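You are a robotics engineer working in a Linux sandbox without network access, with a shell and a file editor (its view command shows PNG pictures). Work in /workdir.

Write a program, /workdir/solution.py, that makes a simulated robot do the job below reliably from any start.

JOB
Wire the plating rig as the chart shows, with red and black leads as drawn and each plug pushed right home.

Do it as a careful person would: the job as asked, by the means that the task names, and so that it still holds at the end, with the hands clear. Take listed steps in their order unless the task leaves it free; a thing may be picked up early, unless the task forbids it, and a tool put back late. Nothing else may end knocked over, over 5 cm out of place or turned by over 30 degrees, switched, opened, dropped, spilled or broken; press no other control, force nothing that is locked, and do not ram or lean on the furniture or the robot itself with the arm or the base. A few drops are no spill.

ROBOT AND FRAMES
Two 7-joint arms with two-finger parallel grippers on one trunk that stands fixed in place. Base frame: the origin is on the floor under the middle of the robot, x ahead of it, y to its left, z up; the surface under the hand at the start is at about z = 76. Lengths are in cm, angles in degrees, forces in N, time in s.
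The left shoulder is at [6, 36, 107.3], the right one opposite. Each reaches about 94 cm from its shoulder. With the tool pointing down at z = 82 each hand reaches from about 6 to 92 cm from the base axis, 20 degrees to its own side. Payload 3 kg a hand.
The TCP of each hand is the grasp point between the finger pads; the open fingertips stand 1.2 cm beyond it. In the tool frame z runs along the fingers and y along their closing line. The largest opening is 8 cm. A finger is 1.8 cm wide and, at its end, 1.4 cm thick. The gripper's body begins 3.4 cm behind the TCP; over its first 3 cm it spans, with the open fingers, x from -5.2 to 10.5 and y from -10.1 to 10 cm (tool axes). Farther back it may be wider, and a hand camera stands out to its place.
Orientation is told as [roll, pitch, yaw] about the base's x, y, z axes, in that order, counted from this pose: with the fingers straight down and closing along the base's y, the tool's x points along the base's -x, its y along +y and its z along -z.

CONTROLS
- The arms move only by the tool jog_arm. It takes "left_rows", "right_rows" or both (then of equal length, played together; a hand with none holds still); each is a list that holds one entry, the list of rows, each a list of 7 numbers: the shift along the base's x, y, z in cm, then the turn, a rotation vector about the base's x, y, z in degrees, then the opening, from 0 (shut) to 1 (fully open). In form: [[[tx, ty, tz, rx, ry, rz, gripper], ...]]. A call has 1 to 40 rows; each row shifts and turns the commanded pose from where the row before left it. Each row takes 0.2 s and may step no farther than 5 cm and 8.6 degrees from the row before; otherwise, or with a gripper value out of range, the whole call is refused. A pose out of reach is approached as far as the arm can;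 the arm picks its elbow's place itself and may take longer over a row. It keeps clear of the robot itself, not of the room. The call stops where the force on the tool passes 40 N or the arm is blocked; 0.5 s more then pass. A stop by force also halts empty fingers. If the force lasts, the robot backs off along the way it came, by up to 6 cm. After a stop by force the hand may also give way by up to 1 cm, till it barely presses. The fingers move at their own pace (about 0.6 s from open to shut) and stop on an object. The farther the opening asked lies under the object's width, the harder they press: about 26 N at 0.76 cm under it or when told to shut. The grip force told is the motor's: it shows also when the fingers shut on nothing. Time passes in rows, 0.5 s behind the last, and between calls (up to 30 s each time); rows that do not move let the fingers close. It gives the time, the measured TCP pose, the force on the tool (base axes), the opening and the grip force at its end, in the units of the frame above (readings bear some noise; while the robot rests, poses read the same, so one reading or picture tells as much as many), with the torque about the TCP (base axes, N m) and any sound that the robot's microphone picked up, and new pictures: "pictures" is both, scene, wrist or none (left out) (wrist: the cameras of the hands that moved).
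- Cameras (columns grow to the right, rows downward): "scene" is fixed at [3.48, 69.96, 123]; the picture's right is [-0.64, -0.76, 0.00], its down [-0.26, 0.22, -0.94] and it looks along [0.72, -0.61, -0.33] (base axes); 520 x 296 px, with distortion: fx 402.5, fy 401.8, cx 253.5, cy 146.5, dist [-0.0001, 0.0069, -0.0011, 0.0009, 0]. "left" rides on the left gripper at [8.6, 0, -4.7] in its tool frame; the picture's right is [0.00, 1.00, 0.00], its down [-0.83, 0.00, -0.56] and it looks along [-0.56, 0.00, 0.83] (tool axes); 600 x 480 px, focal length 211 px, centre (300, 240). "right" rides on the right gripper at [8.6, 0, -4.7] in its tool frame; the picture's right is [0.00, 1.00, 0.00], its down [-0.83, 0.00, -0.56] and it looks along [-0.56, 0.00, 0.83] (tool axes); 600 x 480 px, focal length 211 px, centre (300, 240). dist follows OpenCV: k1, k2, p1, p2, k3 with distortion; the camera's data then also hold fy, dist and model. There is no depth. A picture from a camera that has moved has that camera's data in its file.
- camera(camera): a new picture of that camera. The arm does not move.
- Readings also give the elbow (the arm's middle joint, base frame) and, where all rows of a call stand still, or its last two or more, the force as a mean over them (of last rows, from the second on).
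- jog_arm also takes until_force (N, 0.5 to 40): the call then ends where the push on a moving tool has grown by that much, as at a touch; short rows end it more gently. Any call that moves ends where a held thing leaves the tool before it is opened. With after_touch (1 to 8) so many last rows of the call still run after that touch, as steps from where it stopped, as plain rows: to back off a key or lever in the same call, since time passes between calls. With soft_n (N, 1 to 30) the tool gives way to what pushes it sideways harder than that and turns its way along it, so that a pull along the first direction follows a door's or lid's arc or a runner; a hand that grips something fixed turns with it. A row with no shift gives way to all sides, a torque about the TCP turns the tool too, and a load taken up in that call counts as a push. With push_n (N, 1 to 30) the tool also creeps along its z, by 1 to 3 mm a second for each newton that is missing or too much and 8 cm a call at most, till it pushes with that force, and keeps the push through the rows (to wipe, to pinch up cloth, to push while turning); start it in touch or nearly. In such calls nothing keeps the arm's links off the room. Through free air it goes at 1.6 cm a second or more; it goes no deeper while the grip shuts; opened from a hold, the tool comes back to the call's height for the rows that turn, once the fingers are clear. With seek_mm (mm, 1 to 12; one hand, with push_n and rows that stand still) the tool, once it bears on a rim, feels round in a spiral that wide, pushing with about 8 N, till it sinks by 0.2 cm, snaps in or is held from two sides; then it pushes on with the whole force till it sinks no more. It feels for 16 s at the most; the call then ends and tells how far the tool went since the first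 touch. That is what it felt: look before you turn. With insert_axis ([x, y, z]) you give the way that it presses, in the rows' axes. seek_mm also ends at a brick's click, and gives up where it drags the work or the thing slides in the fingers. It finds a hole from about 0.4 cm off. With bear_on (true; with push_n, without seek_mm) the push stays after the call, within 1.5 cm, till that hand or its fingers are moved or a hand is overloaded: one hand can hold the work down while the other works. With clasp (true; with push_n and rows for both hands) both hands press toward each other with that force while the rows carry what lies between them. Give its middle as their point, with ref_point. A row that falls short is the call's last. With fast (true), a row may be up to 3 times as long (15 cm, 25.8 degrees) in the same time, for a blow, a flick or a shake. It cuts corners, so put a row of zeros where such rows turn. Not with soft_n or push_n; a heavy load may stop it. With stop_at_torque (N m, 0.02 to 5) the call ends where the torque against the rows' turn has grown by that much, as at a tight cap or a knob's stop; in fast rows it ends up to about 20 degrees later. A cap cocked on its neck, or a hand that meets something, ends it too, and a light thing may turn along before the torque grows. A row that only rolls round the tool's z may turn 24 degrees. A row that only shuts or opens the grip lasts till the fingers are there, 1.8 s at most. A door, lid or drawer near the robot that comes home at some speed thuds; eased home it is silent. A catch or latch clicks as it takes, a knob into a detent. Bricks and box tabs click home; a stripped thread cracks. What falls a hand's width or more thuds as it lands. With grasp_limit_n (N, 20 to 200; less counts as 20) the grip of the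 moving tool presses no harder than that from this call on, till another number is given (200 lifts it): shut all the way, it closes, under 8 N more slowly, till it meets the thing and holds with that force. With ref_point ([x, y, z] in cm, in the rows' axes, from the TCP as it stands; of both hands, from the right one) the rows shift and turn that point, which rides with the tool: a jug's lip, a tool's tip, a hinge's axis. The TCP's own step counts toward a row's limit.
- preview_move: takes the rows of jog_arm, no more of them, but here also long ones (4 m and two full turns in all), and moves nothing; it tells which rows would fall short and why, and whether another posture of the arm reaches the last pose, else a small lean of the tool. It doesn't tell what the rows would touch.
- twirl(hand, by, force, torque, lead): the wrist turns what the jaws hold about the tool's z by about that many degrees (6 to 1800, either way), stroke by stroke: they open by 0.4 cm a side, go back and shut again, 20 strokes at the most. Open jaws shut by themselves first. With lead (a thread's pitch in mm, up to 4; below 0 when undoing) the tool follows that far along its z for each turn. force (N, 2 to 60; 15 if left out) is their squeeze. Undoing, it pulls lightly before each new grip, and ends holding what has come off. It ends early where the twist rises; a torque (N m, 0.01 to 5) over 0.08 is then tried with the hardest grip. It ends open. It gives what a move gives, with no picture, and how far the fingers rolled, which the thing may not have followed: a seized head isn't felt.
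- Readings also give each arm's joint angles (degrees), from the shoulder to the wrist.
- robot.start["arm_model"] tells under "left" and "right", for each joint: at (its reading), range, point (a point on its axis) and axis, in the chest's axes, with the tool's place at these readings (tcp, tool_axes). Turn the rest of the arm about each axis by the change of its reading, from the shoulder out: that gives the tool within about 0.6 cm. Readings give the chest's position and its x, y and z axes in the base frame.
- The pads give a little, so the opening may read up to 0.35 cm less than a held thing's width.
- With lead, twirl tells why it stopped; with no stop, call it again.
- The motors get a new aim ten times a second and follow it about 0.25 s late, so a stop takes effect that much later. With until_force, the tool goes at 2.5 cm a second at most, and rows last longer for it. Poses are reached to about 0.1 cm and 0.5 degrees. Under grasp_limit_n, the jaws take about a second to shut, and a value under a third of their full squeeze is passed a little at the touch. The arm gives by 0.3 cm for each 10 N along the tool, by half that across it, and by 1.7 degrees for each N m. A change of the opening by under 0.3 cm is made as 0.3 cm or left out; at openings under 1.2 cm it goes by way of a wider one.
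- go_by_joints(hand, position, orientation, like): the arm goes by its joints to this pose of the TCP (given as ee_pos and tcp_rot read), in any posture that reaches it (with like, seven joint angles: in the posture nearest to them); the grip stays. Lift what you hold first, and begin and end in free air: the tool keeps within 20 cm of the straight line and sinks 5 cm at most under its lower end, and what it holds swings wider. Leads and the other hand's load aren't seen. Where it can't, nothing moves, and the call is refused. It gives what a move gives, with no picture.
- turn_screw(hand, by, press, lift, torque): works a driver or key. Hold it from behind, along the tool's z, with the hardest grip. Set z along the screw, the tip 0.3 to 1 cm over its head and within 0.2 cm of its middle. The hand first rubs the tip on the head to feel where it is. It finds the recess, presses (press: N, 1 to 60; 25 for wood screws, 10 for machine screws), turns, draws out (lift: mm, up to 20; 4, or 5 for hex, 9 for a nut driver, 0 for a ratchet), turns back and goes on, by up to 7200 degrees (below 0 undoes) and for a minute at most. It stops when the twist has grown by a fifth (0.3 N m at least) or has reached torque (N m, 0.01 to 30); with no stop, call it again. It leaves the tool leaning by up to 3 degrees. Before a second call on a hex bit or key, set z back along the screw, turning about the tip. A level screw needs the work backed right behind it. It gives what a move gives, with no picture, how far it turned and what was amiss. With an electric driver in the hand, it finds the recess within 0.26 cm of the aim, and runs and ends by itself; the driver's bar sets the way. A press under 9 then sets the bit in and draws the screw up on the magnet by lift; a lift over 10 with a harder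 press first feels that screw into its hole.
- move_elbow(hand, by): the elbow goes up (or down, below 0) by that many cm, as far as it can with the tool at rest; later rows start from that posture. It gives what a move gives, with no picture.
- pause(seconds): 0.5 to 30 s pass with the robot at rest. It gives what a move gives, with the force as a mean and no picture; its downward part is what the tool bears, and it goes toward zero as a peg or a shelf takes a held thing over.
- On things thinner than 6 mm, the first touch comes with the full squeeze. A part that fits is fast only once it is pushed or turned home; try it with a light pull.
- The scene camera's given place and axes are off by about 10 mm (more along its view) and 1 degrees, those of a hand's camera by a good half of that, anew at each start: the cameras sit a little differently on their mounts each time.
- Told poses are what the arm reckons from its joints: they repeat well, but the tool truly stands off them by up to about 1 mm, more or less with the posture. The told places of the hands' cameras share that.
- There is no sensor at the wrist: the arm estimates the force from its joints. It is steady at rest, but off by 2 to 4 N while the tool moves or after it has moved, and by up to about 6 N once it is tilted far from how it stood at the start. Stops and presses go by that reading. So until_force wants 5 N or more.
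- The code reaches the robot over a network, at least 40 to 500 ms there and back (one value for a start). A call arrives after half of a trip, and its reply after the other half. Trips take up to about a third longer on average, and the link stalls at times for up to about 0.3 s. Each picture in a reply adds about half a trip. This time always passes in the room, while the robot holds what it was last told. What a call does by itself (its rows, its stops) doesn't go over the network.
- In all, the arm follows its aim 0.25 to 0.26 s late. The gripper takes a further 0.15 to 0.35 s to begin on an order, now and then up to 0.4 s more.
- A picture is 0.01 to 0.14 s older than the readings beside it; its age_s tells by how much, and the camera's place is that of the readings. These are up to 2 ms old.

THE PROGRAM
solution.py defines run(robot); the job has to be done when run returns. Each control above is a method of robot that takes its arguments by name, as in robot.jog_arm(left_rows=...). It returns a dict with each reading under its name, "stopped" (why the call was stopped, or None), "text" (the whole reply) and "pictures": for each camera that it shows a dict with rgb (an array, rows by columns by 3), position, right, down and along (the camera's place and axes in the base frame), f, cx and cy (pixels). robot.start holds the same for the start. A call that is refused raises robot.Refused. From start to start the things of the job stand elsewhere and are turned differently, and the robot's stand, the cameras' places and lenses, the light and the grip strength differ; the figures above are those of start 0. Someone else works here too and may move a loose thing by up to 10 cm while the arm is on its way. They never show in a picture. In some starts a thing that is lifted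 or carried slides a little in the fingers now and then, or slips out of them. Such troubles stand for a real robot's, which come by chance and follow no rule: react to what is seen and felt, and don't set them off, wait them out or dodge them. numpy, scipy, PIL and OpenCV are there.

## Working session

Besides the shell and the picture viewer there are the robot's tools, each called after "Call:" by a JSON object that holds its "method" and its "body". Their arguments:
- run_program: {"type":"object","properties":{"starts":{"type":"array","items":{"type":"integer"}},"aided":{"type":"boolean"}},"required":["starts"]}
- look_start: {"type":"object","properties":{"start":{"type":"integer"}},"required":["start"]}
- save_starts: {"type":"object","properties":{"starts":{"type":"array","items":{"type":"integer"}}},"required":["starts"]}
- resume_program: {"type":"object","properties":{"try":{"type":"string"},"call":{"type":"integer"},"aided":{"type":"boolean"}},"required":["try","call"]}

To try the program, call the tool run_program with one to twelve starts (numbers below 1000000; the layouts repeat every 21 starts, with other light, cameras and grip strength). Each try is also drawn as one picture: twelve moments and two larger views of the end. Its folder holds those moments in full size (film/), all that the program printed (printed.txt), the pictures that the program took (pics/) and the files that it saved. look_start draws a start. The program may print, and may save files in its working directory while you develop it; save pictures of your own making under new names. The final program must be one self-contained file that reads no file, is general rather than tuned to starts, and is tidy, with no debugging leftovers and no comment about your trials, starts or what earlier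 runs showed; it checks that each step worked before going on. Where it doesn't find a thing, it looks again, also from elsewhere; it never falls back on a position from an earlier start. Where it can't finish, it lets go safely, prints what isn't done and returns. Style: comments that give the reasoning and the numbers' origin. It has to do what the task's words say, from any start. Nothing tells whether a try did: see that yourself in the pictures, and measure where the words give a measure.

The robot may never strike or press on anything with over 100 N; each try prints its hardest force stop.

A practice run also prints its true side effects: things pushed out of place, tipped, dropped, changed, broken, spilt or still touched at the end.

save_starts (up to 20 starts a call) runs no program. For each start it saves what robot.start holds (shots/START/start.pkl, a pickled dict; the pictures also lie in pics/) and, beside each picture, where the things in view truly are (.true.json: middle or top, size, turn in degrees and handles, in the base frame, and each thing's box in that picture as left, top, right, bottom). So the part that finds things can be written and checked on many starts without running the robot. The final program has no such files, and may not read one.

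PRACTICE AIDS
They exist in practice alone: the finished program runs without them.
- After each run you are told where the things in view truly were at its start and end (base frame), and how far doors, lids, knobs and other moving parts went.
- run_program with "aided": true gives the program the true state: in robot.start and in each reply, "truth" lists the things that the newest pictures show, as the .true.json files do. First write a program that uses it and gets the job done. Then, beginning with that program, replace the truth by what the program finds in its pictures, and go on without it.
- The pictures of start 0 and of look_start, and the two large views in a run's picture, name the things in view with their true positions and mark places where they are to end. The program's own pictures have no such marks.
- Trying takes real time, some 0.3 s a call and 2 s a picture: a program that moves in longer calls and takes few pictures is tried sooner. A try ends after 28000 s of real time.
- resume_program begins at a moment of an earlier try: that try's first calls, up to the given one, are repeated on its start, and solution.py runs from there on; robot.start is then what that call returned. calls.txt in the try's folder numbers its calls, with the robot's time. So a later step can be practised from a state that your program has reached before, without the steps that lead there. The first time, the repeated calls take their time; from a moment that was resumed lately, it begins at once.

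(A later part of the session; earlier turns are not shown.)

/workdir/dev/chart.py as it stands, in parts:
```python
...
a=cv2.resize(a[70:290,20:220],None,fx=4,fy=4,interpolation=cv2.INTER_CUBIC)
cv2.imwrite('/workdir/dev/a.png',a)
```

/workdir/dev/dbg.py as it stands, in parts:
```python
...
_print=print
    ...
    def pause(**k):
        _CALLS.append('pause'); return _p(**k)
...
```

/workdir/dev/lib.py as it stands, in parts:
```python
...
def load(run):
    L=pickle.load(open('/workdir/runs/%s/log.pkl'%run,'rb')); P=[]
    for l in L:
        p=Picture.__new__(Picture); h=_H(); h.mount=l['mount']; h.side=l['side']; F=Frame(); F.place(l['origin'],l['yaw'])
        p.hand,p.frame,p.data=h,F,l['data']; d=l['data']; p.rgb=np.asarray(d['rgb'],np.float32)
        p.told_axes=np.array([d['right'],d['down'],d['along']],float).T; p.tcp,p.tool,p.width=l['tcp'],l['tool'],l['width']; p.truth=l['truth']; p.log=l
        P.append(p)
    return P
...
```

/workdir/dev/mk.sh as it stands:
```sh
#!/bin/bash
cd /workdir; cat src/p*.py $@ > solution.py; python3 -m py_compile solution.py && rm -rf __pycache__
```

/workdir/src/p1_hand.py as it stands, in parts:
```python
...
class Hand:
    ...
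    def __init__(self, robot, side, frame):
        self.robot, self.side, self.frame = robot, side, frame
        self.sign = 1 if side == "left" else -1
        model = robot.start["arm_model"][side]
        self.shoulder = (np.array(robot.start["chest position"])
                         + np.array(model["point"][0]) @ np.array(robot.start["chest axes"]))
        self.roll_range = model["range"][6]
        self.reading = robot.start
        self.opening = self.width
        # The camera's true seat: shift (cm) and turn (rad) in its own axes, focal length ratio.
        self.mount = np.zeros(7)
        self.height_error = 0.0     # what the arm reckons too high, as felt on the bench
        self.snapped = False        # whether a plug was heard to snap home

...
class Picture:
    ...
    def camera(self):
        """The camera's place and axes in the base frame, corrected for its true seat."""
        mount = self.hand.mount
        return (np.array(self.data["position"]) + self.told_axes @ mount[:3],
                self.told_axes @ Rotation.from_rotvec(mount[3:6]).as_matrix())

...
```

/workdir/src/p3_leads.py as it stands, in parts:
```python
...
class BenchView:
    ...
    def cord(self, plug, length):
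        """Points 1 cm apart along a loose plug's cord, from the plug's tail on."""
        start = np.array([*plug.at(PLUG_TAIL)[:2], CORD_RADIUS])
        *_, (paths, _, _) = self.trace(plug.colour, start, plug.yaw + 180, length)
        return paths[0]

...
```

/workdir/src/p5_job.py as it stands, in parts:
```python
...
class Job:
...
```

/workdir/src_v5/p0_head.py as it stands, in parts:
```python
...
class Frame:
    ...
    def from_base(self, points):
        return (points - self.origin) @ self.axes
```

Call:
{"method": "run_program", "body": {"starts": [5009,5010,5011,5012,5013,5014,5015,5016,5017,5018]}}

```text
start 5009: the program ran to its end; ended at 1025 s after 473 calls; force stops 0; side effects: none; picture: runs/035_start5009/film.png
truly, at the start (base frame, cm): red lead middle [61.9, -9.2, 76.3]; red plug middle [61.4, 11.0, 76.6], turned -179.0 degrees; red plug middle [62.6, -29.4, 76.6], turned 2.0 degrees; black lead middle [75.3, 3.0, 76.3]; black plug middle [74.6, 23.2, 76.6], turned 179.0 degrees; black plug middle [75.8, -17.2, 76.6], turned 7.0 degrees; red lead middle [65.0, 0.3, 76.3]; red plug middle [63.0, 20.4, 76.6], turned -175.0 degrees; red plug middle [67.3, -19.8, 76.6], turned 7.0 degrees; black lead middle [70.7, 4.5, 76.3]; black plug middle [70.3, 24.7, 76.6], turned 173.0 degrees; black plug middle [71.1, -15.7, 76.6], turned 10.0 degrees; red lead middle [72.8, -7.1, 76.4]; red plug middle [65.2, 11.0, 76.6], turned -141.0 degrees; red plug middle [74.2, -27.0, 76.6], turned -1.0 degrees; caliper jaw middle [86.1, -39.3, 77.0], slid to -0.0 (shut 0.0, open 13.0)
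truly, at the end (base frame, cm): red lead middle [67.7, -12.5, 78.0]; red plug middle [77.7, -3.1, 79.8], turned -88.0 degrees; red plug middle [77.7, -21.5, 79.8], turned 91.0 degrees; black lead middle [67.1, -19.7, 77.9]; black plug middle [77.7, -13.3, 79.8], turned -88.0 degrees; black plug middle [77.7, -26.1, 79.8], turned -94.0 degrees; red lead middle [66.9, 16.2, 78.0]; red plug middle [77.7, 20.2, 79.8], turned -91.0 degrees; red plug middle [77.7, 13.3, 79.8], turned 92.0 degrees; black lead middle [67.5, -0.2, 77.9]; black plug middle [77.7, 8.7, 79.8], turned -90.0 degrees; black plug middle [77.7, -8.7, 79.8], turned -92.0 degrees; red lead middle [68.6, 13.2, 78.2]; red plug middle [77.7, 24.8, 79.8], turned -94.0 degrees; red plug middle [77.7, 1.5, 79.8], turned -90.0 degrees
truly, parts that move: caliper jaw slides from 0 (shut) to 130 (open) mm: -0 at the start, -0 to -0 on the way, -0 at the end; right wing nut turns from 0 (shut) to 1440 (open) degrees: -0 at the start, -0 to -0 on the way, -0 at the end; left wing nut turns from 0 (shut) to 1440 (open) degrees: -0 at the start, -0 to -0 on the way, -0 at the end
a black plug is home in TANK CATHODE
a black plug is home in RHEOSTAT IN
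a red plug is home in TANK ANODE
a red plug is home in AMMETER OUT
a black plug is home in RHEOSTAT OUT
a black plug is home in POWER SUPPLY MINUS
a red plug is home in AMMETER IN
a red plug is home in SWITCH BOX OUT
a red plug is home in POWER SUPPLY PLUS
a red plug is home in SWITCH BOX IN
done: all five leads are plugged in as the chart shows

start 5010: the program ran to its end; ended at 982 s after 531 calls; force stops 0; side effects: pl black4 a on the floor; pl black4 b on the floor; picture: runs/035_start5010/film.png
truly, at the start (base frame, cm): red lead middle [62.3, 3.2, 76.3]; red plug middle [61.8, 23.4, 76.6], turned 1.0 degrees; red plug middle [62.2, -17.0, 76.7], turned 177.0 degrees; black lead middle [66.8, 9.4, 76.4]; black plug middle [67.6, 29.6, 76.6], turned -3.0 degrees; black plug middle [65.3, -10.8, 76.6], turned 177.0 degrees; red lead middle [67.6, -1.9, 76.3]; red plug middle [68.7, 18.3, 76.6], turned 177.0 degrees; red plug middle [66.6, -22.1, 76.6], turned -2.0 degrees; black lead middle [69.7, 6.0, 76.5]; black plug middle [70.9, 25.9, 76.6], turned 1.0 degrees; black plug middle [62.2, -12.1, 77.2], turned 146.0 degrees; red lead middle [72.7, -4.4, 76.3]; red plug middle [74.1, 15.7, 76.6], turned 176.0 degrees; red plug middle [71.5, -24.6, 76.6], turned -5.0 degrees
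truly, at the end (base frame, cm): red lead middle [75.1, 57.6, 76.3]; red plug middle [74.5, 77.8, 76.7], turned -179.0 degrees; red plug middle [75.5, 37.4, 76.7], turned 1.0 degrees; black lead middle [67.2, -14.4, 78.0]; black plug middle [77.7, -8.3, 79.8], turned 90.0 degrees; black plug middle [77.7, -21.1, 79.8], turned 90.0 degrees; red lead middle [71.1, 62.1, 76.5]; red plug middle [71.3, 82.3, 76.7], turned -180.0 degrees; red plug middle [71.5, 41.9, 76.7], turned 0.0 degrees; black lead middle [64.3, 74.4, 0.5]; black plug middle [49.6, 74.7, 0.7], turned 45.0 degrees; black plug middle [64.8, 88.4, 0.7], turned -142.0 degrees; red lead middle [67.7, -7.5, 77.8]; red plug middle [77.7, 1.9, 79.8], turned -89.0 degrees; red plug middle [77.7, -16.5, 79.8], turned -93.0 degrees
truly, parts that move: caliper jaw slides from 0 (shut) to 130 (open) mm: -0 at the start, -0 to -0 on the way, -0 at the end
a red plug is home in TANK ANODE
a red plug is home in AMMETER OUT
a black plug is home in TANK CATHODE
a black plug is home in RHEOSTAT IN
trouble: no loose black lead is to be seen
trouble: no loose black lead is to be seen
trouble: no loose black lead is to be seen
trouble: no loose black lead is to be seen
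trouble: no loose black lead is to be seen
trouble: no loose black lead is to be seen
trouble: no loose black lead is to be seen
trouble: no loose black lead is to be seen
trouble: no loose black lead is to be seen
trouble: no loose black lead is to be seen
trouble: no loose black lead is to be seen
trouble: no loose black lead is to be seen
trouble: no loose black lead is to be seen
trouble: no loose black lead is to be seen
trouble: no loose black lead is to be seen
trouble: no loose black lead is to be seen
trouble: no loose black lead is to be seen
trouble: no loose black lead is to be seen
trouble: no loose black lead is to be seen
trouble: no loose black lead is to be seen
trouble: no loose black lead is to be seen
trouble: no loose black lead is to be seen
trouble: no loose black lead is to be seen
trouble: no loose black lead is to be seen
trouble: no loose black lead is to be seen
trouble: no loose black lead is to be seen
trouble: no loose black lead is to be seen
trouble: no loose black lead is to be seen
trouble: no loose black lead is to be seen
trouble: no loose black lead is to be seen
trouble: no loose black lead is to be seen
trouble: no loose black lead is to be seen
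trouble: no loose black lead is to be seen
trouble: no loose black lead is to be seen
trouble: no loose black lead is to be seen
trouble: no loose black lead is to be seen
trouble: no loose black lead is to be seen
trouble: no loose black lead is to be seen
trouble: no loose black lead is to be seen
trouble: no loose black lead is to be seen
trouble: no loose black lead is to be seen
trouble: no loose black lead is to be seen
trouble: no loose black lead is to be seen
trouble: no loose black lead is to be seen
trouble: no loose black lead is to be seen
trouble: no loose black lead is to be seen
trouble: no loose black lead is to be seen
trouble: no loose black lead is to be seen
not done: no plug is right home in SWITCH BOX OUT, SWITCH BOX IN, POWER SUPPLY PLUS, POWER SUPPLY MINUS, AMMETER IN, RHEOSTAT OUT

start 5011: the program ran to its end; ended at 902 s after 444 calls; force stops 0; side effects: none; picture: runs/035_start5011/film.png
truly, at the start (base frame, cm): red lead middle [62.9, -14.5, 76.3]; red plug middle [61.7, 5.7, 76.6], turned -177.0 degrees; red plug middle [64.2, -34.6, 76.6], turned 4.0 degrees; black lead middle [65.0, 6.4, 76.3]; black plug middle [65.3, 26.6, 76.6], turned 175.0 degrees; black plug middle [64.7, -13.8, 76.6], turned 3.0 degrees; red lead middle [69.4, -12.7, 76.3]; red plug middle [68.7, 7.5, 76.6], turned -178.0 degrees; red plug middle [70.4, -32.9, 76.6], turned 4.0 degrees; black lead middle [70.6, -3.2, 76.3]; black plug middle [70.4, 17.0, 76.6], turned 1.0 degrees; black plug middle [71.6, -23.3, 76.6], turned -173.0 degrees; red lead middle [74.4, -12.9, 76.3]; red plug middle [74.4, 7.3, 76.6], turned 180.0 degrees; red plug middle [74.5, -33.1, 76.6], turned 1.0 degrees
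truly, at the end (base frame, cm): red lead middle [66.9, 11.0, 77.9]; red plug middle [77.8, 15.2, 79.8], turned -89.0 degrees; red plug middle [77.8, 8.3, 79.8], turned -102.0 degrees; black lead middle [67.7, -5.2, 77.9]; black plug middle [77.8, 3.7, 79.8], turned -89.0 degrees; black plug middle [77.9, -13.7, 79.8], turned -97.0 degrees; red lead middle [68.7, 8.0, 78.0]; red plug middle [77.8, 19.8, 79.8], turned -89.0 degrees; red plug middle [77.9, -3.5, 79.8], turned 92.0 degrees; black lead middle [67.5, -24.5, 78.0]; black plug middle [77.9, -18.3, 79.8], turned 90.0 degrees; black plug middle [78.0, -31.1, 79.8], turned 90.0 degrees; red lead middle [67.9, -17.5, 77.8]; red plug middle [77.8, -8.1, 79.8], turned -88.0 degrees; red plug middle [78.0, -26.5, 79.8], turned -101.0 degrees
truly, parts that move: caliper jaw slides from 0 (shut) to 130 (open) mm: -0 at the start, -0 to -0 on the way, -0 at the end
a red plug is home in TANK ANODE
a red plug is home in AMMETER OUT
a black plug is home in TANK CATHODE
a black plug is home in RHEOSTAT IN
a black plug is home in RHEOSTAT OUT
a black plug is home in POWER SUPPLY MINUS
a red plug is home in AMMETER IN
a red plug is home in SWITCH BOX OUT
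a red plug is home in POWER SUPPLY PLUS
a red plug is home in SWITCH BOX IN
done: all five leads are plugged in as the chart shows

start 5012: the program ran to its end; ended at 1038 s after 490 calls; force stops 0; side effects: none; picture: runs/035_start5012/film.png
truly, at the start (base frame, cm): red lead middle [65.3, 1.4, 76.5]; red plug middle [76.6, 16.6, 76.8], turned 130.0 degrees; red plug middle [62.6, -17.9, 76.6], turned -2.0 degrees; black lead middle [64.4, 16.9, 76.3]; black plug middle [62.6, 37.0, 76.6], turned -177.0 degrees; black plug middle [63.9, -3.1, 76.6], turned -12.0 degrees; red lead middle [67.2, -0.5, 76.3]; red plug middle [68.5, 19.7, 76.6], turned 175.0 degrees; red plug middle [65.8, -20.6, 76.6], turned -3.0 degrees; black lead middle [73.5, 11.8, 76.3]; black plug middle [76.2, 31.7, 76.6], turned 178.0 degrees; black plug middle [72.8, -8.1, 76.6], turned 149.0 degrees; red lead middle [74.5, 4.0, 76.3]; red plug middle [74.3, 24.2, 76.7], turned -165.0 degrees; red plug middle [74.6, -16.2, 76.6], turned 1.0 degrees; caliper jaw middle [86.1, -29.3, 77.0], slid to -0.0 (shut 0.0, open 13.0)
truly, at the end (base frame, cm): red lead middle [68.6, 23.1, 78.1]; red plug middle [77.8, 34.8, 79.8], turned 50.0 degrees; red plug middle [77.8, 11.5, 79.8], turned 92.0 degrees; black lead middle [67.6, 9.8, 77.9]; black plug middle [77.8, 18.7, 79.8], turned -89.0 degrees; black plug middle [77.8, 1.3, 79.8], turned -93.0 degrees; red lead middle [66.9, 26.6, 78.2]; red plug middle [77.8, 30.2, 79.8], turned -91.0 degrees; red plug middle [77.8, 23.3, 79.8], turned -90.0 degrees; black lead middle [67.1, -9.8, 77.9]; black plug middle [77.8, -3.3, 79.8], turned -90.0 degrees; black plug middle [77.8, -16.1, 79.8], turned -92.0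 degrees; red lead middle [67.7, -2.5, 78.1]; red plug middle [77.8, 6.9, 79.8], turned -88.0 degrees; red plug middle [77.8, -11.5, 79.8], turned 93.0 degrees
truly, parts that move: caliper jaw slides from 0 (shut) to 130 (open) mm: -0 at the start, -0 to -0 on the way, -0 at the end; right wing nut turns from 0 (shut) to 1440 (open) degrees: -0 at the start, -0 to -0 on the way, -0 at the end; left wing nut turns from 0 (shut) to 1440 (open) degrees: -0 at the start, -0 to -0 on the way, -0 at the end; washer on the stud slides from 0 (shut) to 7 (open) mm: 0 at the start, 0 to 0 on the way, 0 at the end
a black plug is home in TANK CATHODE
a black plug is home in RHEOSTAT IN
a red plug is home in TANK ANODE
a red plug is home in AMMETER OUT
a black plug is home in RHEOSTAT OUT
a black plug is home in POWER SUPPLY MINUS
a red plug is home in AMMETER IN
a red plug is home in SWITCH BOX OUT
a red plug is home in POWER SUPPLY PLUS
a red plug is home in SWITCH BOX IN
done: all five leads are plugged in as the chart shows

start 5013: the program ran to its end; ended at 1022 s after 444 calls; force stops 0; side effects: none; picture: runs/035_start5013/film.png
truly, at the start (base frame, cm): red lead middle [62.9, -7.0, 76.3]; red plug middle [63.3, 13.2, 76.6], turned 179.0 degrees; red plug middle [62.8, -27.2, 76.6], turned 0.0 degrees; black lead middle [67.9, 8.6, 76.3]; black plug middle [69.7, 28.8, 76.6], turned 175.0 degrees; black plug middle [66.2, -11.5, 76.6], turned -5.0 degrees; red lead middle [68.1, -1.1, 76.4]; red plug middle [67.2, 19.0, 76.6], turned -175.0 degrees; red plug middle [68.7, -21.3, 76.6], turned 1.0 degrees; black lead middle [73.7, 2.2, 76.3]; black plug middle [75.9, 22.3, 76.6], turned 172.0 degrees; black plug middle [72.2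, -18.0, 76.6], turned -5.0 degrees; red lead middle [74.9, -10.1, 76.3]; red plug middle [77.5, 9.9, 76.6], turned -6.0 degrees; red plug middle [72.5, -30.2, 76.6], turned 175.0 degrees
truly, at the end (base frame, cm): red lead middle [66.9, 16.2, 77.9]; red plug middle [77.8, 20.2, 79.8], turned -89.0 degrees; red plug middle [77.8, 13.3, 79.8], turned -126.0 degrees; black lead middle [67.6, -0.3, 77.9]; black plug middle [77.8, 8.7, 79.8], turned -89.0 degrees; black plug middle [77.8, -8.7, 79.8], turned -94.0 degrees; red lead middle [68.7, 13.0, 78.0]; red plug middle [77.8, 24.8, 79.8], turned 90.0 degrees; red plug middle [77.8, 1.5, 79.8], turned 90.0 degrees; black lead middle [67.2, -19.4, 78.0]; black plug middle [77.8, -13.3, 79.8], turned 90.0 degrees; black plug middle [77.8, -26.1, 79.8], turned 90.0 degrees; red lead middle [67.7, -12.5, 77.9]; red plug middle [77.8, -3.1, 79.8], turned -89.0 degrees; red plug middle [77.8, -21.5, 79.8], turned -91.0 degrees
truly, parts that move: caliper jaw slides from 0 (shut) to 130 (open) mm: -0 at the start, -0 to -0 on the way, -0 at the end
a red plug is home in TANK ANODE
a red plug is home in AMMETER OUT
a black plug is home in TANK CATHODE
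a black plug is home in RHEOSTAT IN
a black plug is home in RHEOSTAT OUT
a black plug is home in POWER SUPPLY MINUS
a red plug is home in AMMETER IN
a red plug is home in SWITCH BOX OUT
a red plug is home in POWER SUPPLY PLUS
a red plug is home in SWITCH BOX IN
done: all five leads are plugged in as the chart shows

start 5014: the program ran to its end; ended at 1122 s after 470 calls; force stops 0; side effects: none; picture: runs/035_start5014/film.png
truly, at the start (base frame, cm): red lead middle [63.4, -5.3, 76.3]; red plug middle [62.9, 14.9, 76.6], turned -179.0 degrees; red plug middle [64.1, -25.5, 76.6], turned 2.0 degrees; black lead middle [64.9, 7.7, 76.3]; black plug middle [64.0, 27.9, 76.6], turned 179.0 degrees; black plug middle [65.7, -12.5, 76.6], turned 5.0 degrees; red lead middle [67.7, -1.0, 76.3]; red plug middle [67.8, 19.2, 76.6], turned 179.0 degrees; red plug middle [67.8, -21.2, 76.6], turned 0.0 degrees; black lead middle [72.6, 7.9, 76.3]; black plug middle [74.4, 28.0, 76.6], turned 171.0 degrees; black plug middle [70.9, -12.3, 76.6], turned -1.0 degrees; red lead middle [73.8, -6.1, 76.3]; red plug middle [76.0, 14.0, 76.6], turned 173.0 degrees; red plug middle [71.7, -26.2, 76.6], turned -6.0 degrees; plating rig middle [82.8, 3.0, 81.1], turned -90.0 degrees
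truly, at the end (base frame, cm): red lead middle [67.0, 21.1, 78.0]; red plug middle [77.9, 25.1, 79.8], turned -87.0 degrees; red plug middle [77.9, 18.2, 79.8], turned 93.0 degrees; black lead middle [67.9, 4.7, 77.9]; black plug middle [78.0, 13.7, 79.8], turned -89.0 degrees; black plug middle [78.2, -3.7, 79.8], turned -95.0 degrees; red lead middle [68.8, 18.0, 78.0]; red plug middle [77.8, 29.7, 79.8], turned -88.0 degrees; red plug middle [78.0, 6.5, 79.8], turned 97.0 degrees; black lead middle [67.6, -14.8, 77.9]; black plug middle [78.2, -8.3, 79.8], turned 86.0 degrees; black plug middle [78.3, -21.2, 79.8], turned 93.0 degrees; red lead middle [68.1, -7.6, 77.9]; red plug middle [78.1, 1.9, 79.8], turned -89.0 degrees; red plug middle [78.3, -16.5, 79.8], turned -91.0 degrees
truly, parts that move: caliper jaw slides from 0 (shut) to 130 (open) mm: -0 at the start, -0 to -0 on the way, -0 at the end
a red plug is home in TANK ANODE
a red plug is home in AMMETER OUT
a black plug is home in TANK CATHODE
a black plug is home in RHEOSTAT IN
a black plug is home in RHEOSTAT OUT
a black plug is home in POWER SUPPLY MINUS
a red plug is home in AMMETER IN
a red plug is home in SWITCH BOX OUT
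a red plug is home in POWER SUPPLY PLUS
a red plug is home in SWITCH BOX IN
done: all five leads are plugged in as the chart shows

start 5015: the program ran to its end; ended at 914 s after 448 calls; force stops 0; side effects: none; picture: runs/035_start5015/film.png
truly, at the start (base frame, cm): red lead middle [62.9, -8.9, 76.3]; red plug middle [62.1, 11.3, 76.6], turned -178.0 degrees; red plug middle [63.7, -29.1, 76.6], turned 3.0 degrees; black lead middle [64.7, 4.8, 76.3]; black plug middle [64.3, 25.0, 76.6], turned 177.0 degrees; black plug middle [65.0, -15.4, 76.6], turned 4.0 degrees; red lead middle [69.9, -10.2, 76.3]; red plug middle [69.1, 10.0, 76.6], turned -178.0 degrees; red plug middle [71.1, -30.4, 76.6], turned 4.0 degrees; black lead middle [70.9, 5.6, 76.3]; black plug middle [71.0, 25.8, 76.6], turned 172.0 degrees; black plug middle [71.8, -14.6, 76.6], turned 26.0 degrees; red lead middle [75.6, -7.0, 76.3]; red plug middle [75.0, 13.2, 76.6], turned -179.0 degrees; red plug middle [76.3, -27.2, 76.6], turned 2.0 degrees; wiring chart middle [94.1, 23.6, 89.6], turned -88.0 degrees
truly, at the end (base frame, cm): red lead middle [66.9, 16.1, 77.9]; red plug middle [77.8, 20.1, 79.8], turned -89.0 degrees; red plug middle [77.8, 13.3, 79.8], turned -95.0 degrees; black lead middle [67.3, -19.9, 77.9]; black plug middle [77.9, -13.3, 79.8], turned -89.0 degrees; black plug middle [78.0, -26.1, 79.8], turned 97.0 degrees; red lead middle [68.7, 13.0, 78.0]; red plug middle [77.7, 24.7, 79.8], turned -87.0 degrees; red plug middle [77.9, 1.5, 79.8], turned 95.0 degrees; black lead middle [67.7, -0.1, 77.8]; black plug middle [77.8, 8.7, 79.8], turned -89.0 degrees; black plug middle [77.9, -8.7, 79.8], turned 95.0 degrees; red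 lead middle [67.9, -12.5, 77.8]; red plug middle [77.9, -3.1, 79.8], turned -89.0 degrees; red plug middle [78.0, -21.5, 79.8], turned 105.0 degrees
truly, parts that move: caliper jaw slides from 0 (shut) to 130 (open) mm: -0 at the start, -0 to -0 on the way, -0 at the end; left wing nut turns from 0 (shut) to 1440 (open) degrees: -0 at the start, -0 to -0 on the way, -0 at the end; right wing nut turns from 0 (shut) to 1440 (open) degrees: -0 at the start, -0 to -0 on the way, -0 at the end
a red plug is home in TANK ANODE
a red plug is home in AMMETER OUT
a black plug is home in TANK CATHODE
a black plug is home in RHEOSTAT IN
a black plug is home in RHEOSTAT OUT
a black plug is home in POWER SUPPLY MINUS
a red plug is home in AMMETER IN
a red plug is home in SWITCH BOX OUT
a red plug is home in POWER SUPPLY PLUS
a red plug is home in SWITCH BOX IN
done: all five leads are plugged in as the chart shows

start 5016: the program ran to its end; ended at 1003 s after 453 calls; force stops 0; side effects: none; picture: runs/035_start5016/film.png
truly, at the start (base frame, cm): red lead middle [61.6, 1.7, 76.3]; red plug middle [61.9, 21.9, 76.6], turned 179.0 degrees; red plug middle [61.4, -18.5, 76.6], turned 0.0 degrees; black lead middle [64.1, 16.1, 76.3]; black plug middle [62.9, 36.2, 76.6], turned -177.0 degrees; black plug middle [65.5, -4.1, 76.6], turned 4.0 degrees; red lead middle [68.6, -1.0, 76.3]; red plug middle [64.8, 18.6, 76.6], turned -162.0 degrees; red plug middle [69.3, -21.2, 76.6], turned 0.0 degrees; black lead middle [70.2, 12.3, 76.3]; black plug middle [69.3, 32.4, 76.6], turned 175.0 degrees; black plug middle [71.0, -7.9, 76.6], turned 15.0 degrees; red lead middle [73.6, 1.2, 76.3]; red plug middle [74.6, 21.4, 76.6], turned 177.0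 degrees; red plug middle [72.7, -19.0, 76.6], turned -2.0 degrees; wiring chart middle [94.2, 34.5, 89.6], turned -90.0 degrees
truly, at the end (base frame, cm): red lead middle [68.9, 23.1, 78.1]; red plug middle [78.1, 34.8, 79.8], turned -90.0 degrees; red plug middle [78.0, 11.5, 79.8], turned 97.0 degrees; black lead middle [67.8, 9.9, 77.9]; black plug middle [78.0, 18.7, 79.8], turned -90.0 degrees; black plug middle [77.9, 1.3, 79.8], turned -96.0 degrees; red lead middle [67.2, 26.4, 77.9]; red plug middle [78.1, 30.2, 79.8], turned -79.0 degrees; red plug middle [78.0, 23.3, 79.8], turned 93.0 degrees; black lead middle [67.2, -9.6, 78.2]; black plug middle [77.9, -3.3, 79.8], turned 90.0 degrees; black plug middle [77.7, -16.1, 79.8], turned 86.0 degrees; red lead middle [67.8, -2.4, 77.8]; red plug middle [77.9, 6.9, 79.8], turned -90.0 degrees; red plug middle [77.7, -11.5, 79.8], turned -94.0 degrees
truly, parts that move: caliper jaw slides from 0 (shut) to 130 (open) mm: -0 at the start, -0 to -0 on the way, -0 at the end
a red plug is home in TANK ANODE
a red plug is home in AMMETER OUT
a black plug is home in TANK CATHODE
trouble: the pin did not find RHEOSTAT IN
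a black plug is home in RHEOSTAT IN
a black plug is home in RHEOSTAT OUT
a black plug is home in POWER SUPPLY MINUS
a red plug is home in AMMETER IN
a red plug is home in SWITCH BOX OUT
a red plug is home in POWER SUPPLY PLUS
a red plug is home in SWITCH BOX IN
done: all five leads are plugged in as the chart shows

start 5017: the program ran to its end; ended at 924 s after 438 calls; force stops 0; side effects: none; picture: runs/035_start5017/film.png
truly, at the start (base frame, cm): red lead middle [61.6, -6.2, 76.3]; red plug middle [62.0, 14.0, 76.6], turned 179.0 degrees; red plug middle [61.5, -26.4, 76.6], turned 0.0 degrees; black lead middle [64.1, 4.4, 76.3]; black plug middle [63.0, 24.6, 76.6], turned 179.0 degrees; black plug middle [65.2, -15.8, 76.6], turned 7.0 degrees; red lead middle [70.1, -4.4, 76.3]; red plug middle [69.3, 15.8, 76.6], turned -178.0 degrees; red plug middle [71.0, -24.6, 76.6], turned 3.0 degrees; black lead middle [73.0, 7.5, 76.3]; black plug middle [74.2, 27.6, 76.6], turned 173.0 degrees; black plug middle [71.9, -12.7, 76.6], turned 0.0 degrees; red lead middle [75.3, -5.1, 76.3]; red plug middle [76.2, 15.1, 76.6], turned 177.0 degrees; red plug middle [74.5, -25.2, 76.6], turned -2.0 degrees; wiring chart middle [94.2, 29.5, 89.6], turned -90.0 degrees
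truly, at the end (base frame, cm): red lead middle [66.9, 21.2, 77.9]; red plug middle [77.7, 25.2, 79.8], turned -86.0 degrees; red plug middle [77.8, 18.3, 79.8], turned 133.0 degrees; black lead middle [67.5, 4.8, 77.9]; black plug middle [77.7, 13.7, 79.8], turned -89.0 degrees; black plug middle [77.8, -3.7, 79.8], turned -91.0 degrees; red lead middle [68.6, 18.2, 78.0]; red plug middle [77.7, 29.8, 79.8], turned -91.0 degrees; red plug middle [77.8, 6.5, 79.8], turned -90.0 degrees; black lead middle [67.2, -14.5, 78.0]; black plug middle [77.8, -8.3, 79.8], turned 90.0 degrees; black plug middle [77.8, -21.1, 79.8], turned 90.0 degrees; red lead middle [67.7, -7.5, 77.8]; red plug middle [77.8, 1.9, 79.8], turned -89.0 degrees; red plug middle [77.8, -16.5, 79.8], turned -94.0 degrees
truly, parts that move: caliper jaw slides from 0 (shut) to 130 (open) mm: -0 at the start, -0 to -0 on the way, -0 at the end
a red plug is home in TANK ANODE
a red plug is home in AMMETER OUT
a black plug is home in TANK CATHODE
a black plug is home in RHEOSTAT IN
a black plug is home in RHEOSTAT OUT
a black plug is home in POWER SUPPLY MINUS
a red plug is home in AMMETER IN
a red plug is home in SWITCH BOX OUT
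a red plug is home in POWER SUPPLY PLUS
a red plug is home in SWITCH BOX IN
done: all five leads are plugged in as the chart shows

start 5018: the program ran to its end; ended at 952 s after 467 calls; force stops 0; side effects: none; picture: runs/035_start5018/film.png
truly, at the start (base frame, cm): red lead middle [62.3, -12.0, 76.3]; red plug middle [62.9, 8.2, 76.6], turned 178.0 degrees; red plug middle [61.9, -32.2, 76.6], turned -1.0 degrees; black lead middle [65.7, -5.2, 76.3]; black plug middle [66.0, 15.0, 76.6], turned 175.0 degrees; black plug middle [65.4, -25.4, 76.6], turned 3.0 degrees; red lead middle [75.1, -0.7, 76.4]; red plug middle [75.1, 19.5, 76.6], turned -180.0 degrees; red plug middle [76.7, -20.8, 76.6], turned 7.0 degrees; black lead middle [71.7, -4.0, 76.3]; black plug middle [71.7, 16.2, 76.6], turned 176.0 degrees; black plug middle [71.7, -24.2, 76.6], turned 4.0 degrees; red lead middle [75.4, -9.8, 76.3]; red plug middle [76.3, 10.0, 76.6], turned -171.0 degrees; red plug middle [74.8, -29.6, 76.6], turned 12.0 degrees
truly, at the end (base frame, cm): red lead middle [68.7, 7.8, 77.8]; red plug middle [77.8, 19.8, 79.8], turned -89.0 degrees; red plug middle [77.9, -3.5, 79.8], turned -93.0 degrees; black lead middle [67.4, -24.8, 77.9]; black plug middle [78.0, -18.3, 79.8], turned -88.0 degrees; black plug middle [78.0, -31.1, 79.8], turned 98.0 degrees; red lead middle [67.0, 11.1, 78.0]; red plug middle [77.8, 15.2, 79.8], turned -91.0 degrees; red plug middle [77.9, 8.3, 79.8], turned -92.0 degrees; black lead middle [67.7, -5.2, 77.8]; black plug middle [77.9, 3.7, 79.8], turned -89.0 degrees; black plug middle [77.9, -13.7, 79.8], turned 93.0 degrees; red lead middle [67.9, -17.5, 77.8]; red plug middle [77.9, -8.1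, 79.8], turned -88.0 degrees; red plug middle [78.0, -26.5, 79.8], turned 125.0 degrees
truly, parts that move: caliper jaw slides from 0 (shut) to 130 (open) mm: -0 at the start, -0 to -0 on the way, -0 at the end; left wing nut turns from 0 (shut) to 1440 (open) degrees: -0 at the start, -0 to -0 on the way, -0 at the end; right wing nut turns from 0 (shut) to 1440 (open) degrees: -0 at the start, -0 to -0 on the way, -0 at the end
a red plug is home in TANK ANODE
a red plug is home in AMMETER OUT
a black plug is home in TANK CATHODE
a black plug is home in RHEOSTAT IN
a black plug is home in RHEOSTAT OUT
a black plug is home in POWER SUPPLY MINUS
a red plug is home in AMMETER IN
a red plug is home in SWITCH BOX OUT
a red plug is home in POWER SUPPLY PLUS
a red plug is home in SWITCH BOX IN
done: all five leads are plugged in as the chart shows
```

```bash
cd /workdir && cp solution.py final_v5.py && cat dev/sv3.py; head -c 600 runs/035_start5010/calls.txt; echo; ls runs/035_start5010/pics/*.png | xargs -n1 basename | tr '\n' ' ' | head -c 1500; echo; grep -n "^##" runs/033_start1020/trace.txt | head -50 | cut -c1-220
```

```text
# surveys on a common y axis: sv3.py run first last [cols] [cell]
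exec(open('/workdir/dev/lib.py').read())
ims=[]
for arg in sys.argv[1].split(','):
  run,a,b=arg.split(':')
  for k,p in enumerate(load(run)):
    if int(a)<=k<=int(b) and p.tcp[2]>95:
        im,v=flat(p,((-24,3),(p.eye[1]-36,p.eye[1]+36)),float(sys.argv[3]) if len(sys.argv)>3 else .19,False)
        ims.append(label(im,'%s #%d'%(run[9:],k)))
grid(ims,int(sys.argv[2]))
1 4.7 s jog_arm
2 6.2 s jog_arm
3 6.4 s camera
4 8.5 s jog_arm
5 8.7 s camera
6 11.2 s jog_arm
7 11.4 s camera
8 12.4 s jog_arm
9 14.4 s jog_arm
10 14.6 s camera
11 17.9 s jog_arm
12 20.4 s jog_arm
13 20.6 s camera
14 23.5 s jog_arm
15 23.7 s camera
16 26.2 s jog_arm
17 26.4 s camera
18 27.5 s jog_arm
19 30.2 s jog_arm
20 30.4 s camera
21 33.8 s jog_arm
22 36.5 s jog_arm
23 38.4 s jog_arm
24 41.2 s jog_arm
25 42.5 s jog_arm
26 45.0 s jog_arm
27 47.7 s jog_arm
28 49.6 s jog_arm
29 52.6 s jog_arm
30 53.9 s jog_arm
31 55.4 s jog_arm
32 55.6 s camera
33 58.0 s jog_arm
34 58.2 s camera
35 63.0 s jo
000_left.png 000_right.png 000_scene.png 004_right.png 006_right.png 008_right.png 012_right.png 016_left.png 019_left.png 021_left.png 025_left.png 041_left.png 043_left.png 046_left.png 068_left.png 071_left.png 085_left.png 088_left.png 091_left.png 111_left.png 114_left.png 116_left.png 118_left.png 137_left.png 140_left.png 153_left.png 155_left.png 164_left.png 166_left.png 169_left.png 187_left.png 189_left.png 199_left.png 209_left.png 222_left.png 224_left.png 226_left.png 237_left.png 239_left.png 241_left.png 246_right.png 262_right.png 264_right.png 272_right.png 275_right.png 291_right.png 294_left.png 296_left.png 298_left.png 312_left.png 316_right.png 334_right.png 336_right.png 338_right.png 355_right.png 358_left.png 360_left.png 363_left.png 365_left.png 367_left.png 369_left.png 371_left.png 373_left.png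 375_left.png 377_left.png 379_left.png 381_left.png 383_left.png 385_left.png 387_left.png 390_left.png 392_left.png 394_left.png 396_left.png 398_left.png 400_left.png 402_left.png 404_left.png 406_left.png 408_left.png 410_left.png 412_left.png 415_left.png 417_left.png 419_left.png 421_left.png 423_left.png 425_left.png 427_left.png 430_right.png 432_right.png 435_left.png 437_left.png 440_left.png 442_left.png 444_left.png 446_left.png 448_left.png 450_left.png 452_left.png 454_left.png 456_left.png 458_left.png 460_left.png 462_left.png 464_left.png 466_left.png 468_left.png 470_left.png 473_left.png 475_left.png 477_left.png 479_left.png 481_left.png
35:## plugs: r(-10.2,15.2) 86 s1.58 c1.00 U L, r(-5.0,12.6) 86 s1.59 c1.00 L, r(-17.1,20.2) 90 s1.59 c0.00 L, b(-8.1,22.7) 90 s1.51 c0.00 L, b(-11.4,26.4) 88 s1.56 c0.04 L, b(-13.6,-13.8) -94 s1.08 c1.00
36:## taking r(-17.1,20.2) 90 s1.59 c0.00 left lean 0 back 1 skew 0
44:## towing to [ -3.6  75.2   2.4 -90.  -20. ]
56:## taking r(-9.1,36.5) -100 s1.51 c0.23 left lean 0 back 0 skew 0
73:## plugs: r(-10.3,15.1) 86 s1.57 c1.00 U L, r(-4.9,12.6) 86 s1.58 c1.00 U L, b(-7.6,22.9) 94 s1.53 c0.00 L, r(-3.6,34.4) -90 s1.51 c0.17, b(-10.9,26.3) 86 s1.52 c0.00 L, r(-3.9,74.6) 98 s1.51 c0.72 L, b(-12.9,-13.9) -
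74:## taking b(-10.9,26.3) 86 s1.52 c0.00 left lean 0 back 1 skew 0
82:## towing to [-15.   85.7   1.7 -90.    0. ]
98:## plugs: r(-10.2,15.2) 86 s1.56 c0.00 U L, r(-5.0,12.7) 86 s1.57 c0.28 L, r(-3.7,34.4) -88 s1.56 c0.39, b(-8.4,25.4) 100 s1.48 c0.00 L, b(-13.9,45.6) -86 s1.16 c0.00, r(-4.0,74.6) 98 s1.53 c0.78 L, b(-18.4,-9.4) -136
99:## raking the b(-8.4,25.4) 100 s1.48 c0.00
110:## plugs: r(-10.9,15.1) 92 s1.59 c1.00 U L, r(-5.0,12.7) 88 s1.53 c0.21 L, r(-3.7,34.4) -88 s1.56 c0.39, b(-12.6,25.7) 108 s1.47 c0.00 L, b(-13.9,45.2) -88 s1.24 c0.00, b(-17.8,-10.1) -136 s1.57 c0.64, r(-4.0,74.6) 9
111:## taking b(-12.6,25.7) 108 s1.47 c0.00 left lean 0 back 1 skew 0
119:## towing to [-11.2  82.2   1.7 -90.    0. ]
135:## plugs: r(-5.0,12.7) 86 s1.55 c0.19 L, r(-10.9,15.3) 92 s1.52 c0.00 L, b(-13.9,45.3) -88 s1.36 c1.00, r(-3.7,34.3) -88 s1.54 c0.42, b(-11.6,41.8) -92 s1.23 c0.69, r(-4.0,74.7) 98 s1.55 c0.63 L
136:## taking r(-10.9,15.3) 92 s1.52 c0.00 left lean 0 back 1 skew 0
144:## towing to [ -7.4  78.7   2.4 -90.  -20. ]
160:## plugs: r(-5.0,12.6) 86 s1.59 c0.19 L, r(-7.5,39.2) -90 s1.58 c0.05, b(-13.9,45.2) -88 s1.42 c1.00, r(-3.7,34.4) -90 s1.52 c0.27, b(-11.4,41.7) -92 s1.21 c0.58, r(-4.0,74.6) 98 s1.53 c0.61 L, r(-7.6,79.2) 90 s1.10 
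163:## plugs: r(-5.0,12.6) 86 s1.59 c0.19 L, r(-7.5,39.2) -90 s1.58 c0.05, b(-13.9,45.2) -88 s1.42 c1.00, r(-3.7,34.4) -90 s1.52 c0.27, r(-7.6,-27.7) -96 s1.49 c0.20, b(-11.4,41.7) -92 s1.21 c0.58, r(-4.0,74.6) 98 s1.53 
164:## raking the r(-7.6,-27.7) -96 s1.49 c0.20
177:## plugs: r(-9.2,12.7) 94 s1.57 c0.00 L, r(-7.5,39.2) -90 s1.58 c0.06, b(-13.9,45.2) -88 s1.37 c1.00, r(-3.6,34.4) -90 s1.55 c0.09, b(-11.6,41.8) -90 s1.29 c0.72, r(-3.9,74.6) 98 s1.55 c0.62 L, r(-7.6,79.5) 90 s1.10 
180:## plugs: r(-9.2,12.7) 94 s1.57 c0.00 L, r(-7.5,39.2) -90 s1.58 c0.06, b(-13.9,45.2) -88 s1.37 c1.00, r(-3.6,34.4) -90 s1.55 c0.09, r(-12.4,-27.5) -100 s1.53 c0.00, b(-11.6,41.8) -90 s1.29 c0.72, r(-3.9,74.6) 98 s1.5
181:## taking r(-12.4,-27.5) -100 s1.53 c0.00 right lean 22 back 0 skew 15
190:## inserting in 8
195:## pushing 8 from 0.73
202:## gap 8 -0.0
203:## a red plug is home in TANK ANODE
206:## far end of 8: r(-9.1,11.5) 78 s1.57 c0.00
207:## raking the r(-9.1,11.5) 78 s1.57 c0.00
216:## far end of 8: r(-11.7,11.9) 80 s1.58 c0.00
217:## taking r(-11.7,11.9) 80 s1.58 c0.00 right lean 22 back 0 skew 0
225:## inserting in 5
231:## pushing 5 from 0.63
238:## gap 5 0.04
239:## a red plug is home in AMMETER OUT
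245:## plugs: r(-7.4,39.2) -90 s1.58 c0.12, r(-3.6,34.4) -90 s1.57 c0.26, b(-11.4,41.9) -92 s1.33 c0.70, b(-13.8,45.3) -88 s1.22 c1.00, r(-3.9,74.6) 98 s1.55 c0.69 L, r(-7.5,79.5) 92 s1.44 c0.00 L
246:## taking b(-11.4,41.9) -92 s1.33 c0.70 left lean 0 back 0 skew 0
254:## handing over at [-11.3 -13.9   1.7 -75.    0. ]
262:## taking b(-11.1,-14.4) -74 s1.44 c0.00 right lean 22 back 0 skew 0
264:## untwisting left
273:## inserting in 9
279:## pushing 9 from 0.58
286:## gap 9 -0.0
287:## a black plug is home in TANK CATHODE
290:## far end of 9: b(-12.6,7.1) 74 s1.48 c0.00
291:## taking b(-12.6,7.1) 74 s1.48 c0.00 right lean 22 back 0 skew -15
299:## inserting in 7
305:## pushing 7 from 0.49
312:## gap 7 0.56
315:## gap 7 0.56
320:## pushing again 7 from 0.50
327:## gap 7 -0.0
```

```bash
cd /workdir && cat runs/035_start5010/pics/041_left.json | head -c 600; echo; cat > dev/fv.py <<'E'
# flat views from a run's pics: fv.py run n1,n2,... cols [y0 y1]
import sys,json,glob,cv2,numpy as np
run=sys.argv[1]; ims=[]
y0,y1=(float(a) for a in sys.argv[4:6]) if len(sys.argv)>5 else (-30,70)
cell=float(sys.argv[6]) if len(sys.argv)>6 else .16
for n in sys.argv[2].split(','):
    f=glob.glob('/workdir/runs/%s/pics/%03d_*.png'%(run,int(n)))[0]; d=json.load(open(f[:-4]+'.json')); im=cv2.imread(f)
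    X,Y=np.meshgrid(np.arange(82,54,-cell),np.arange(y1,y0,-cell),indexing='ij')
    P=np.stack([X,Y,0*X+76.4],-1)-d['position']; z=np.maximum(P@d['along'],1e-3)
    o=cv2.remap(im,np.float32(P@d['right']/z*d['f']+d['cx']),np.float32(P@d['down']/z*d['f']+d['cy']),cv2.INTER_CUBIC)
    cv2.putText(o,n,(3,14),0,.5,(0,255,255),1); ims.append(o)
c=int(sys.argv[3]); ims+= [0*ims[0]]*(-len(ims)%c)
cv2.imwrite('/workdir/dev/a.png',np.vstack([np.hstack(ims[i:i+c]) for i in range(0,len(ims),c)]))
E
python3 dev/fv.py 035_start5010 41,43,68,71,88,91,111,114,116,137,153,155,164,166 2 -25 85 0.17
```

```text
{"position": [63.28, 48.0, 102.65], "right": [-0.0026, 1.0, -0.001], "down": [0.8247, 0.0028, 0.5656], "along": [0.5656, 0.0007, -0.8247], "f": 211.3, "cx": 300.0, "cy": 240.0, "age_s": 0.091}
```

View /workdir/dev/a.png

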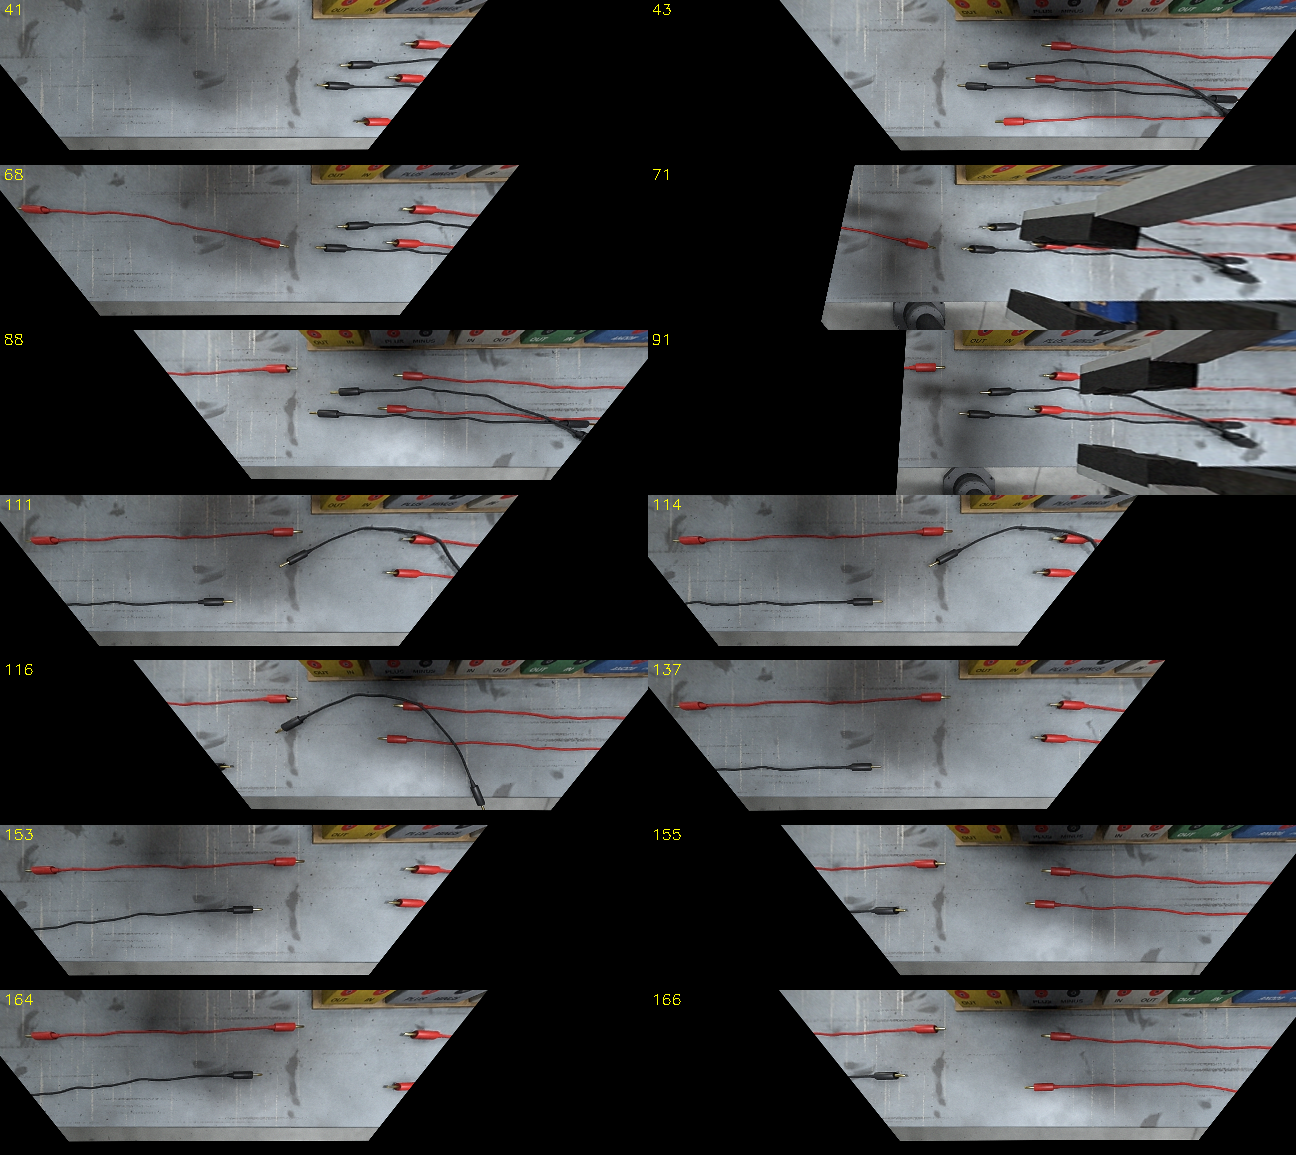

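```bash
cd /workdir && cat > dev/towdbg.py <<'E'

_carry1=Job.carry
def _tell(self,tag):
    T={}
    for cam in ('scene','left','right'):
        for t in self.robot.camera(camera=cam).get('truth') or []:
            if t['name']=='black plug': 
                c=tuple(np.round(self.frame.from_base(np.array(t['centre'])),1).tolist()); T[c[1]//1.5,c[0]//1.5]=c
    _print(tag,np.round(self.left.pose,1).tolist(),sorted(T.values(),key=lambda c:c[1]))
def _carry(self,hand,*poses,**k):
    for p in poses:
        _carry1(self,hand,p,**k); _tell(self,'carry')
Job.carry=_carry
def _straighten(self,*a):
    _tell(self,'down'); self.robot.pause(seconds=3); _tell(self,'later'); raise SystemExit
Job.straighten=_straighten
_tow1=Job.tow
def _tow(self,hand,cord,end):
    _print('cord',np.round(cord[::3,:2],1).tolist()); return _tow1(self,hand,cord,end)
Job.tow=_tow
_run1=run
def run(robot):
    try: _run1(robot)
    except SystemExit: pass
E
dev/mk.sh dev/dbg.py dev/towdbg.py; sed -n 112,120p runs/035_start5010/calls.txt
```

```text
112 233.6 s jog_arm
113 235.7 s jog_arm
114 237.7 s jog_arm
115 239.2 s jog_arm
116 240.4 s jog_arm
117 241.7 s jog_arm
118 243.5 s jog_arm
119 245.2 s jog_arm
120 246.5 s jog_arm
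```

Call:
{"method": "resume_program", "body": {"try": "035_start5010", "call": 115, "aided": true}}

```text
start 5010: the program crashed; ended at 239 s after 0 calls; force stops 0; side effects: pl black4 a on the floor; pl black4 b on the floor; pl black3 b is still touched; picture: runs/036_start5010/film.png
truly, at the start (base frame, cm): red lead middle [62.3, 3.2, 76.3]; red plug middle [61.8, 23.4, 76.6], turned 1.0 degrees; red plug middle [62.2, -17.0, 76.7], turned 177.0 degrees; black lead middle [66.8, 9.4, 76.4]; black plug middle [67.6, 29.6, 76.6], turned -3.0 degrees; black plug middle [65.3, -10.8, 76.6], turned 177.0 degrees; red lead middle [67.6, -1.9, 76.3]; red plug middle [68.7, 18.3, 76.6], turned 177.0 degrees; red plug middle [66.6, -22.1, 76.6], turned -2.0 degrees; black lead middle [69.7, 6.0, 76.5]; black plug middle [70.9, 25.9, 76.6], turned 1.0 degrees; black plug middle [62.2, -12.1, 77.2], turned 146.0 degrees; red lead middle [72.7, -4.4, 76.3]; red plug middle [74.1, 15.7, 76.6], turned 176.0 degrees; red plug middle [71.5, -24.6, 76.6], turned -5.0 degrees
truly, at the end (base frame, cm): red lead middle [75.1, 57.6, 76.3]; red plug middle [74.5, 77.8, 76.7], turned -179.0 degrees; red plug middle [75.5, 37.4, 76.7], turned 1.0 degrees; black lead middle [64.1, 68.0, 79.0]; black plug middle [63.9, 87.8, 76.7], turned 4.0 degrees; black plug middle [64.2, 48.6, 83.9], turned -180.0 degrees; red lead middle [67.6, -1.9, 76.3]; red plug middle [68.7, 18.3, 76.6], turned 176.0 degrees; red plug middle [66.6, -22.1, 76.6], turned -2.0 degrees; black lead middle [64.3, 74.4, 0.5]; black plug middle [49.6, 74.7, 0.7], turned 45.0 degrees; black plug middle [64.8, 88.4, 0.7], turned -142.0 degrees; red lead middle [72.7, -4.4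, 76.3]; red plug middle [74.0, 15.7, 76.7], turned 175.0 degrees; red plug middle [71.4, -24.6, 76.7], turned -3.0 degrees; magnetized center punch middle [97.0, 54.0, 76.5], turned 0.0 degrees
troubles 0 rakes 0 relays 0 snaps 0 thuds 0 untwist 0 repush 0
Traceback (most recent call last):
  File "solution.py", line 1536, in run
    try: _run1(robot)
         ~~~~~^^^^^^^
  File "solution.py", line 1509, in run
    try: _run0(robot)
         ~~~~~^^^^^^^
  File "solution.py", line 1426, in run
    job.calibrate()
    ~~~~~~~~~~~~~^^
  File "solution.py", line 941, in calibrate
    pictures = self.locate_rig()
  File "solution.py", line 905, in locate_rig
    pictures = [Picture(hand, self.robot.start["pictures"][hand.side]) for hand in self.hands]
                              ~~~~~~~~~~~~~~~~~~~~~~~~~~~~^^^^^^^^^^^
KeyError: 'left'
```

```bash
cd /workdir && paste <(grep camera runs/035_start5010/calls.txt | head -24) <(ls runs/035_start5010/pics/*.png | xargs -n1 basename | grep -v ^000 | head -24) | tail -12
cat > dev/resume.py <<'E'

_run2=run
def run(robot):
    if 'left' not in (robot.start.get('pictures') or {}) or 'right' not in robot.start['pictures']:
        s0=_pk.load(open('/workdir/shots/12/start.pkl','rb')) if 'arm_model' not in robot.start else None
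        pics={c:robot.camera(camera=c)['pictures'][c] for c in ('left','right')}
        robot.start['pictures']=pics
        if s0:
            for k in ('arm_model','chest position','chest axes'): robot.start.setdefault(k,s0[k])
    _run2(robot)
E
ls shots | head -30 | tr '\n' ' '; dev/mk.sh dev/dbg.py dev/towdbg.py dev/resume.py
```

```text
54 110.2 s camera	071_left.png
66 129.3 s camera	085_left.png
68 131.8 s camera	088_left.png
70 136.7 s camera	091_left.png
86 179.2 s camera	111_left.png
88 181.2 s camera	114_left.png
90 183.7 s camera	116_left.png
92 187.4 s camera	118_left.png
108 227.4 s camera	137_left.png
110 231.2 s camera	140_left.png
122 249.8 s camera	153_left.png
124 252.4 s camera	155_left.png
0 1 10 11 12 13 14 15 16 17 18 19 2 20 21 22 3 4 42 5 6 7 8 9 
```

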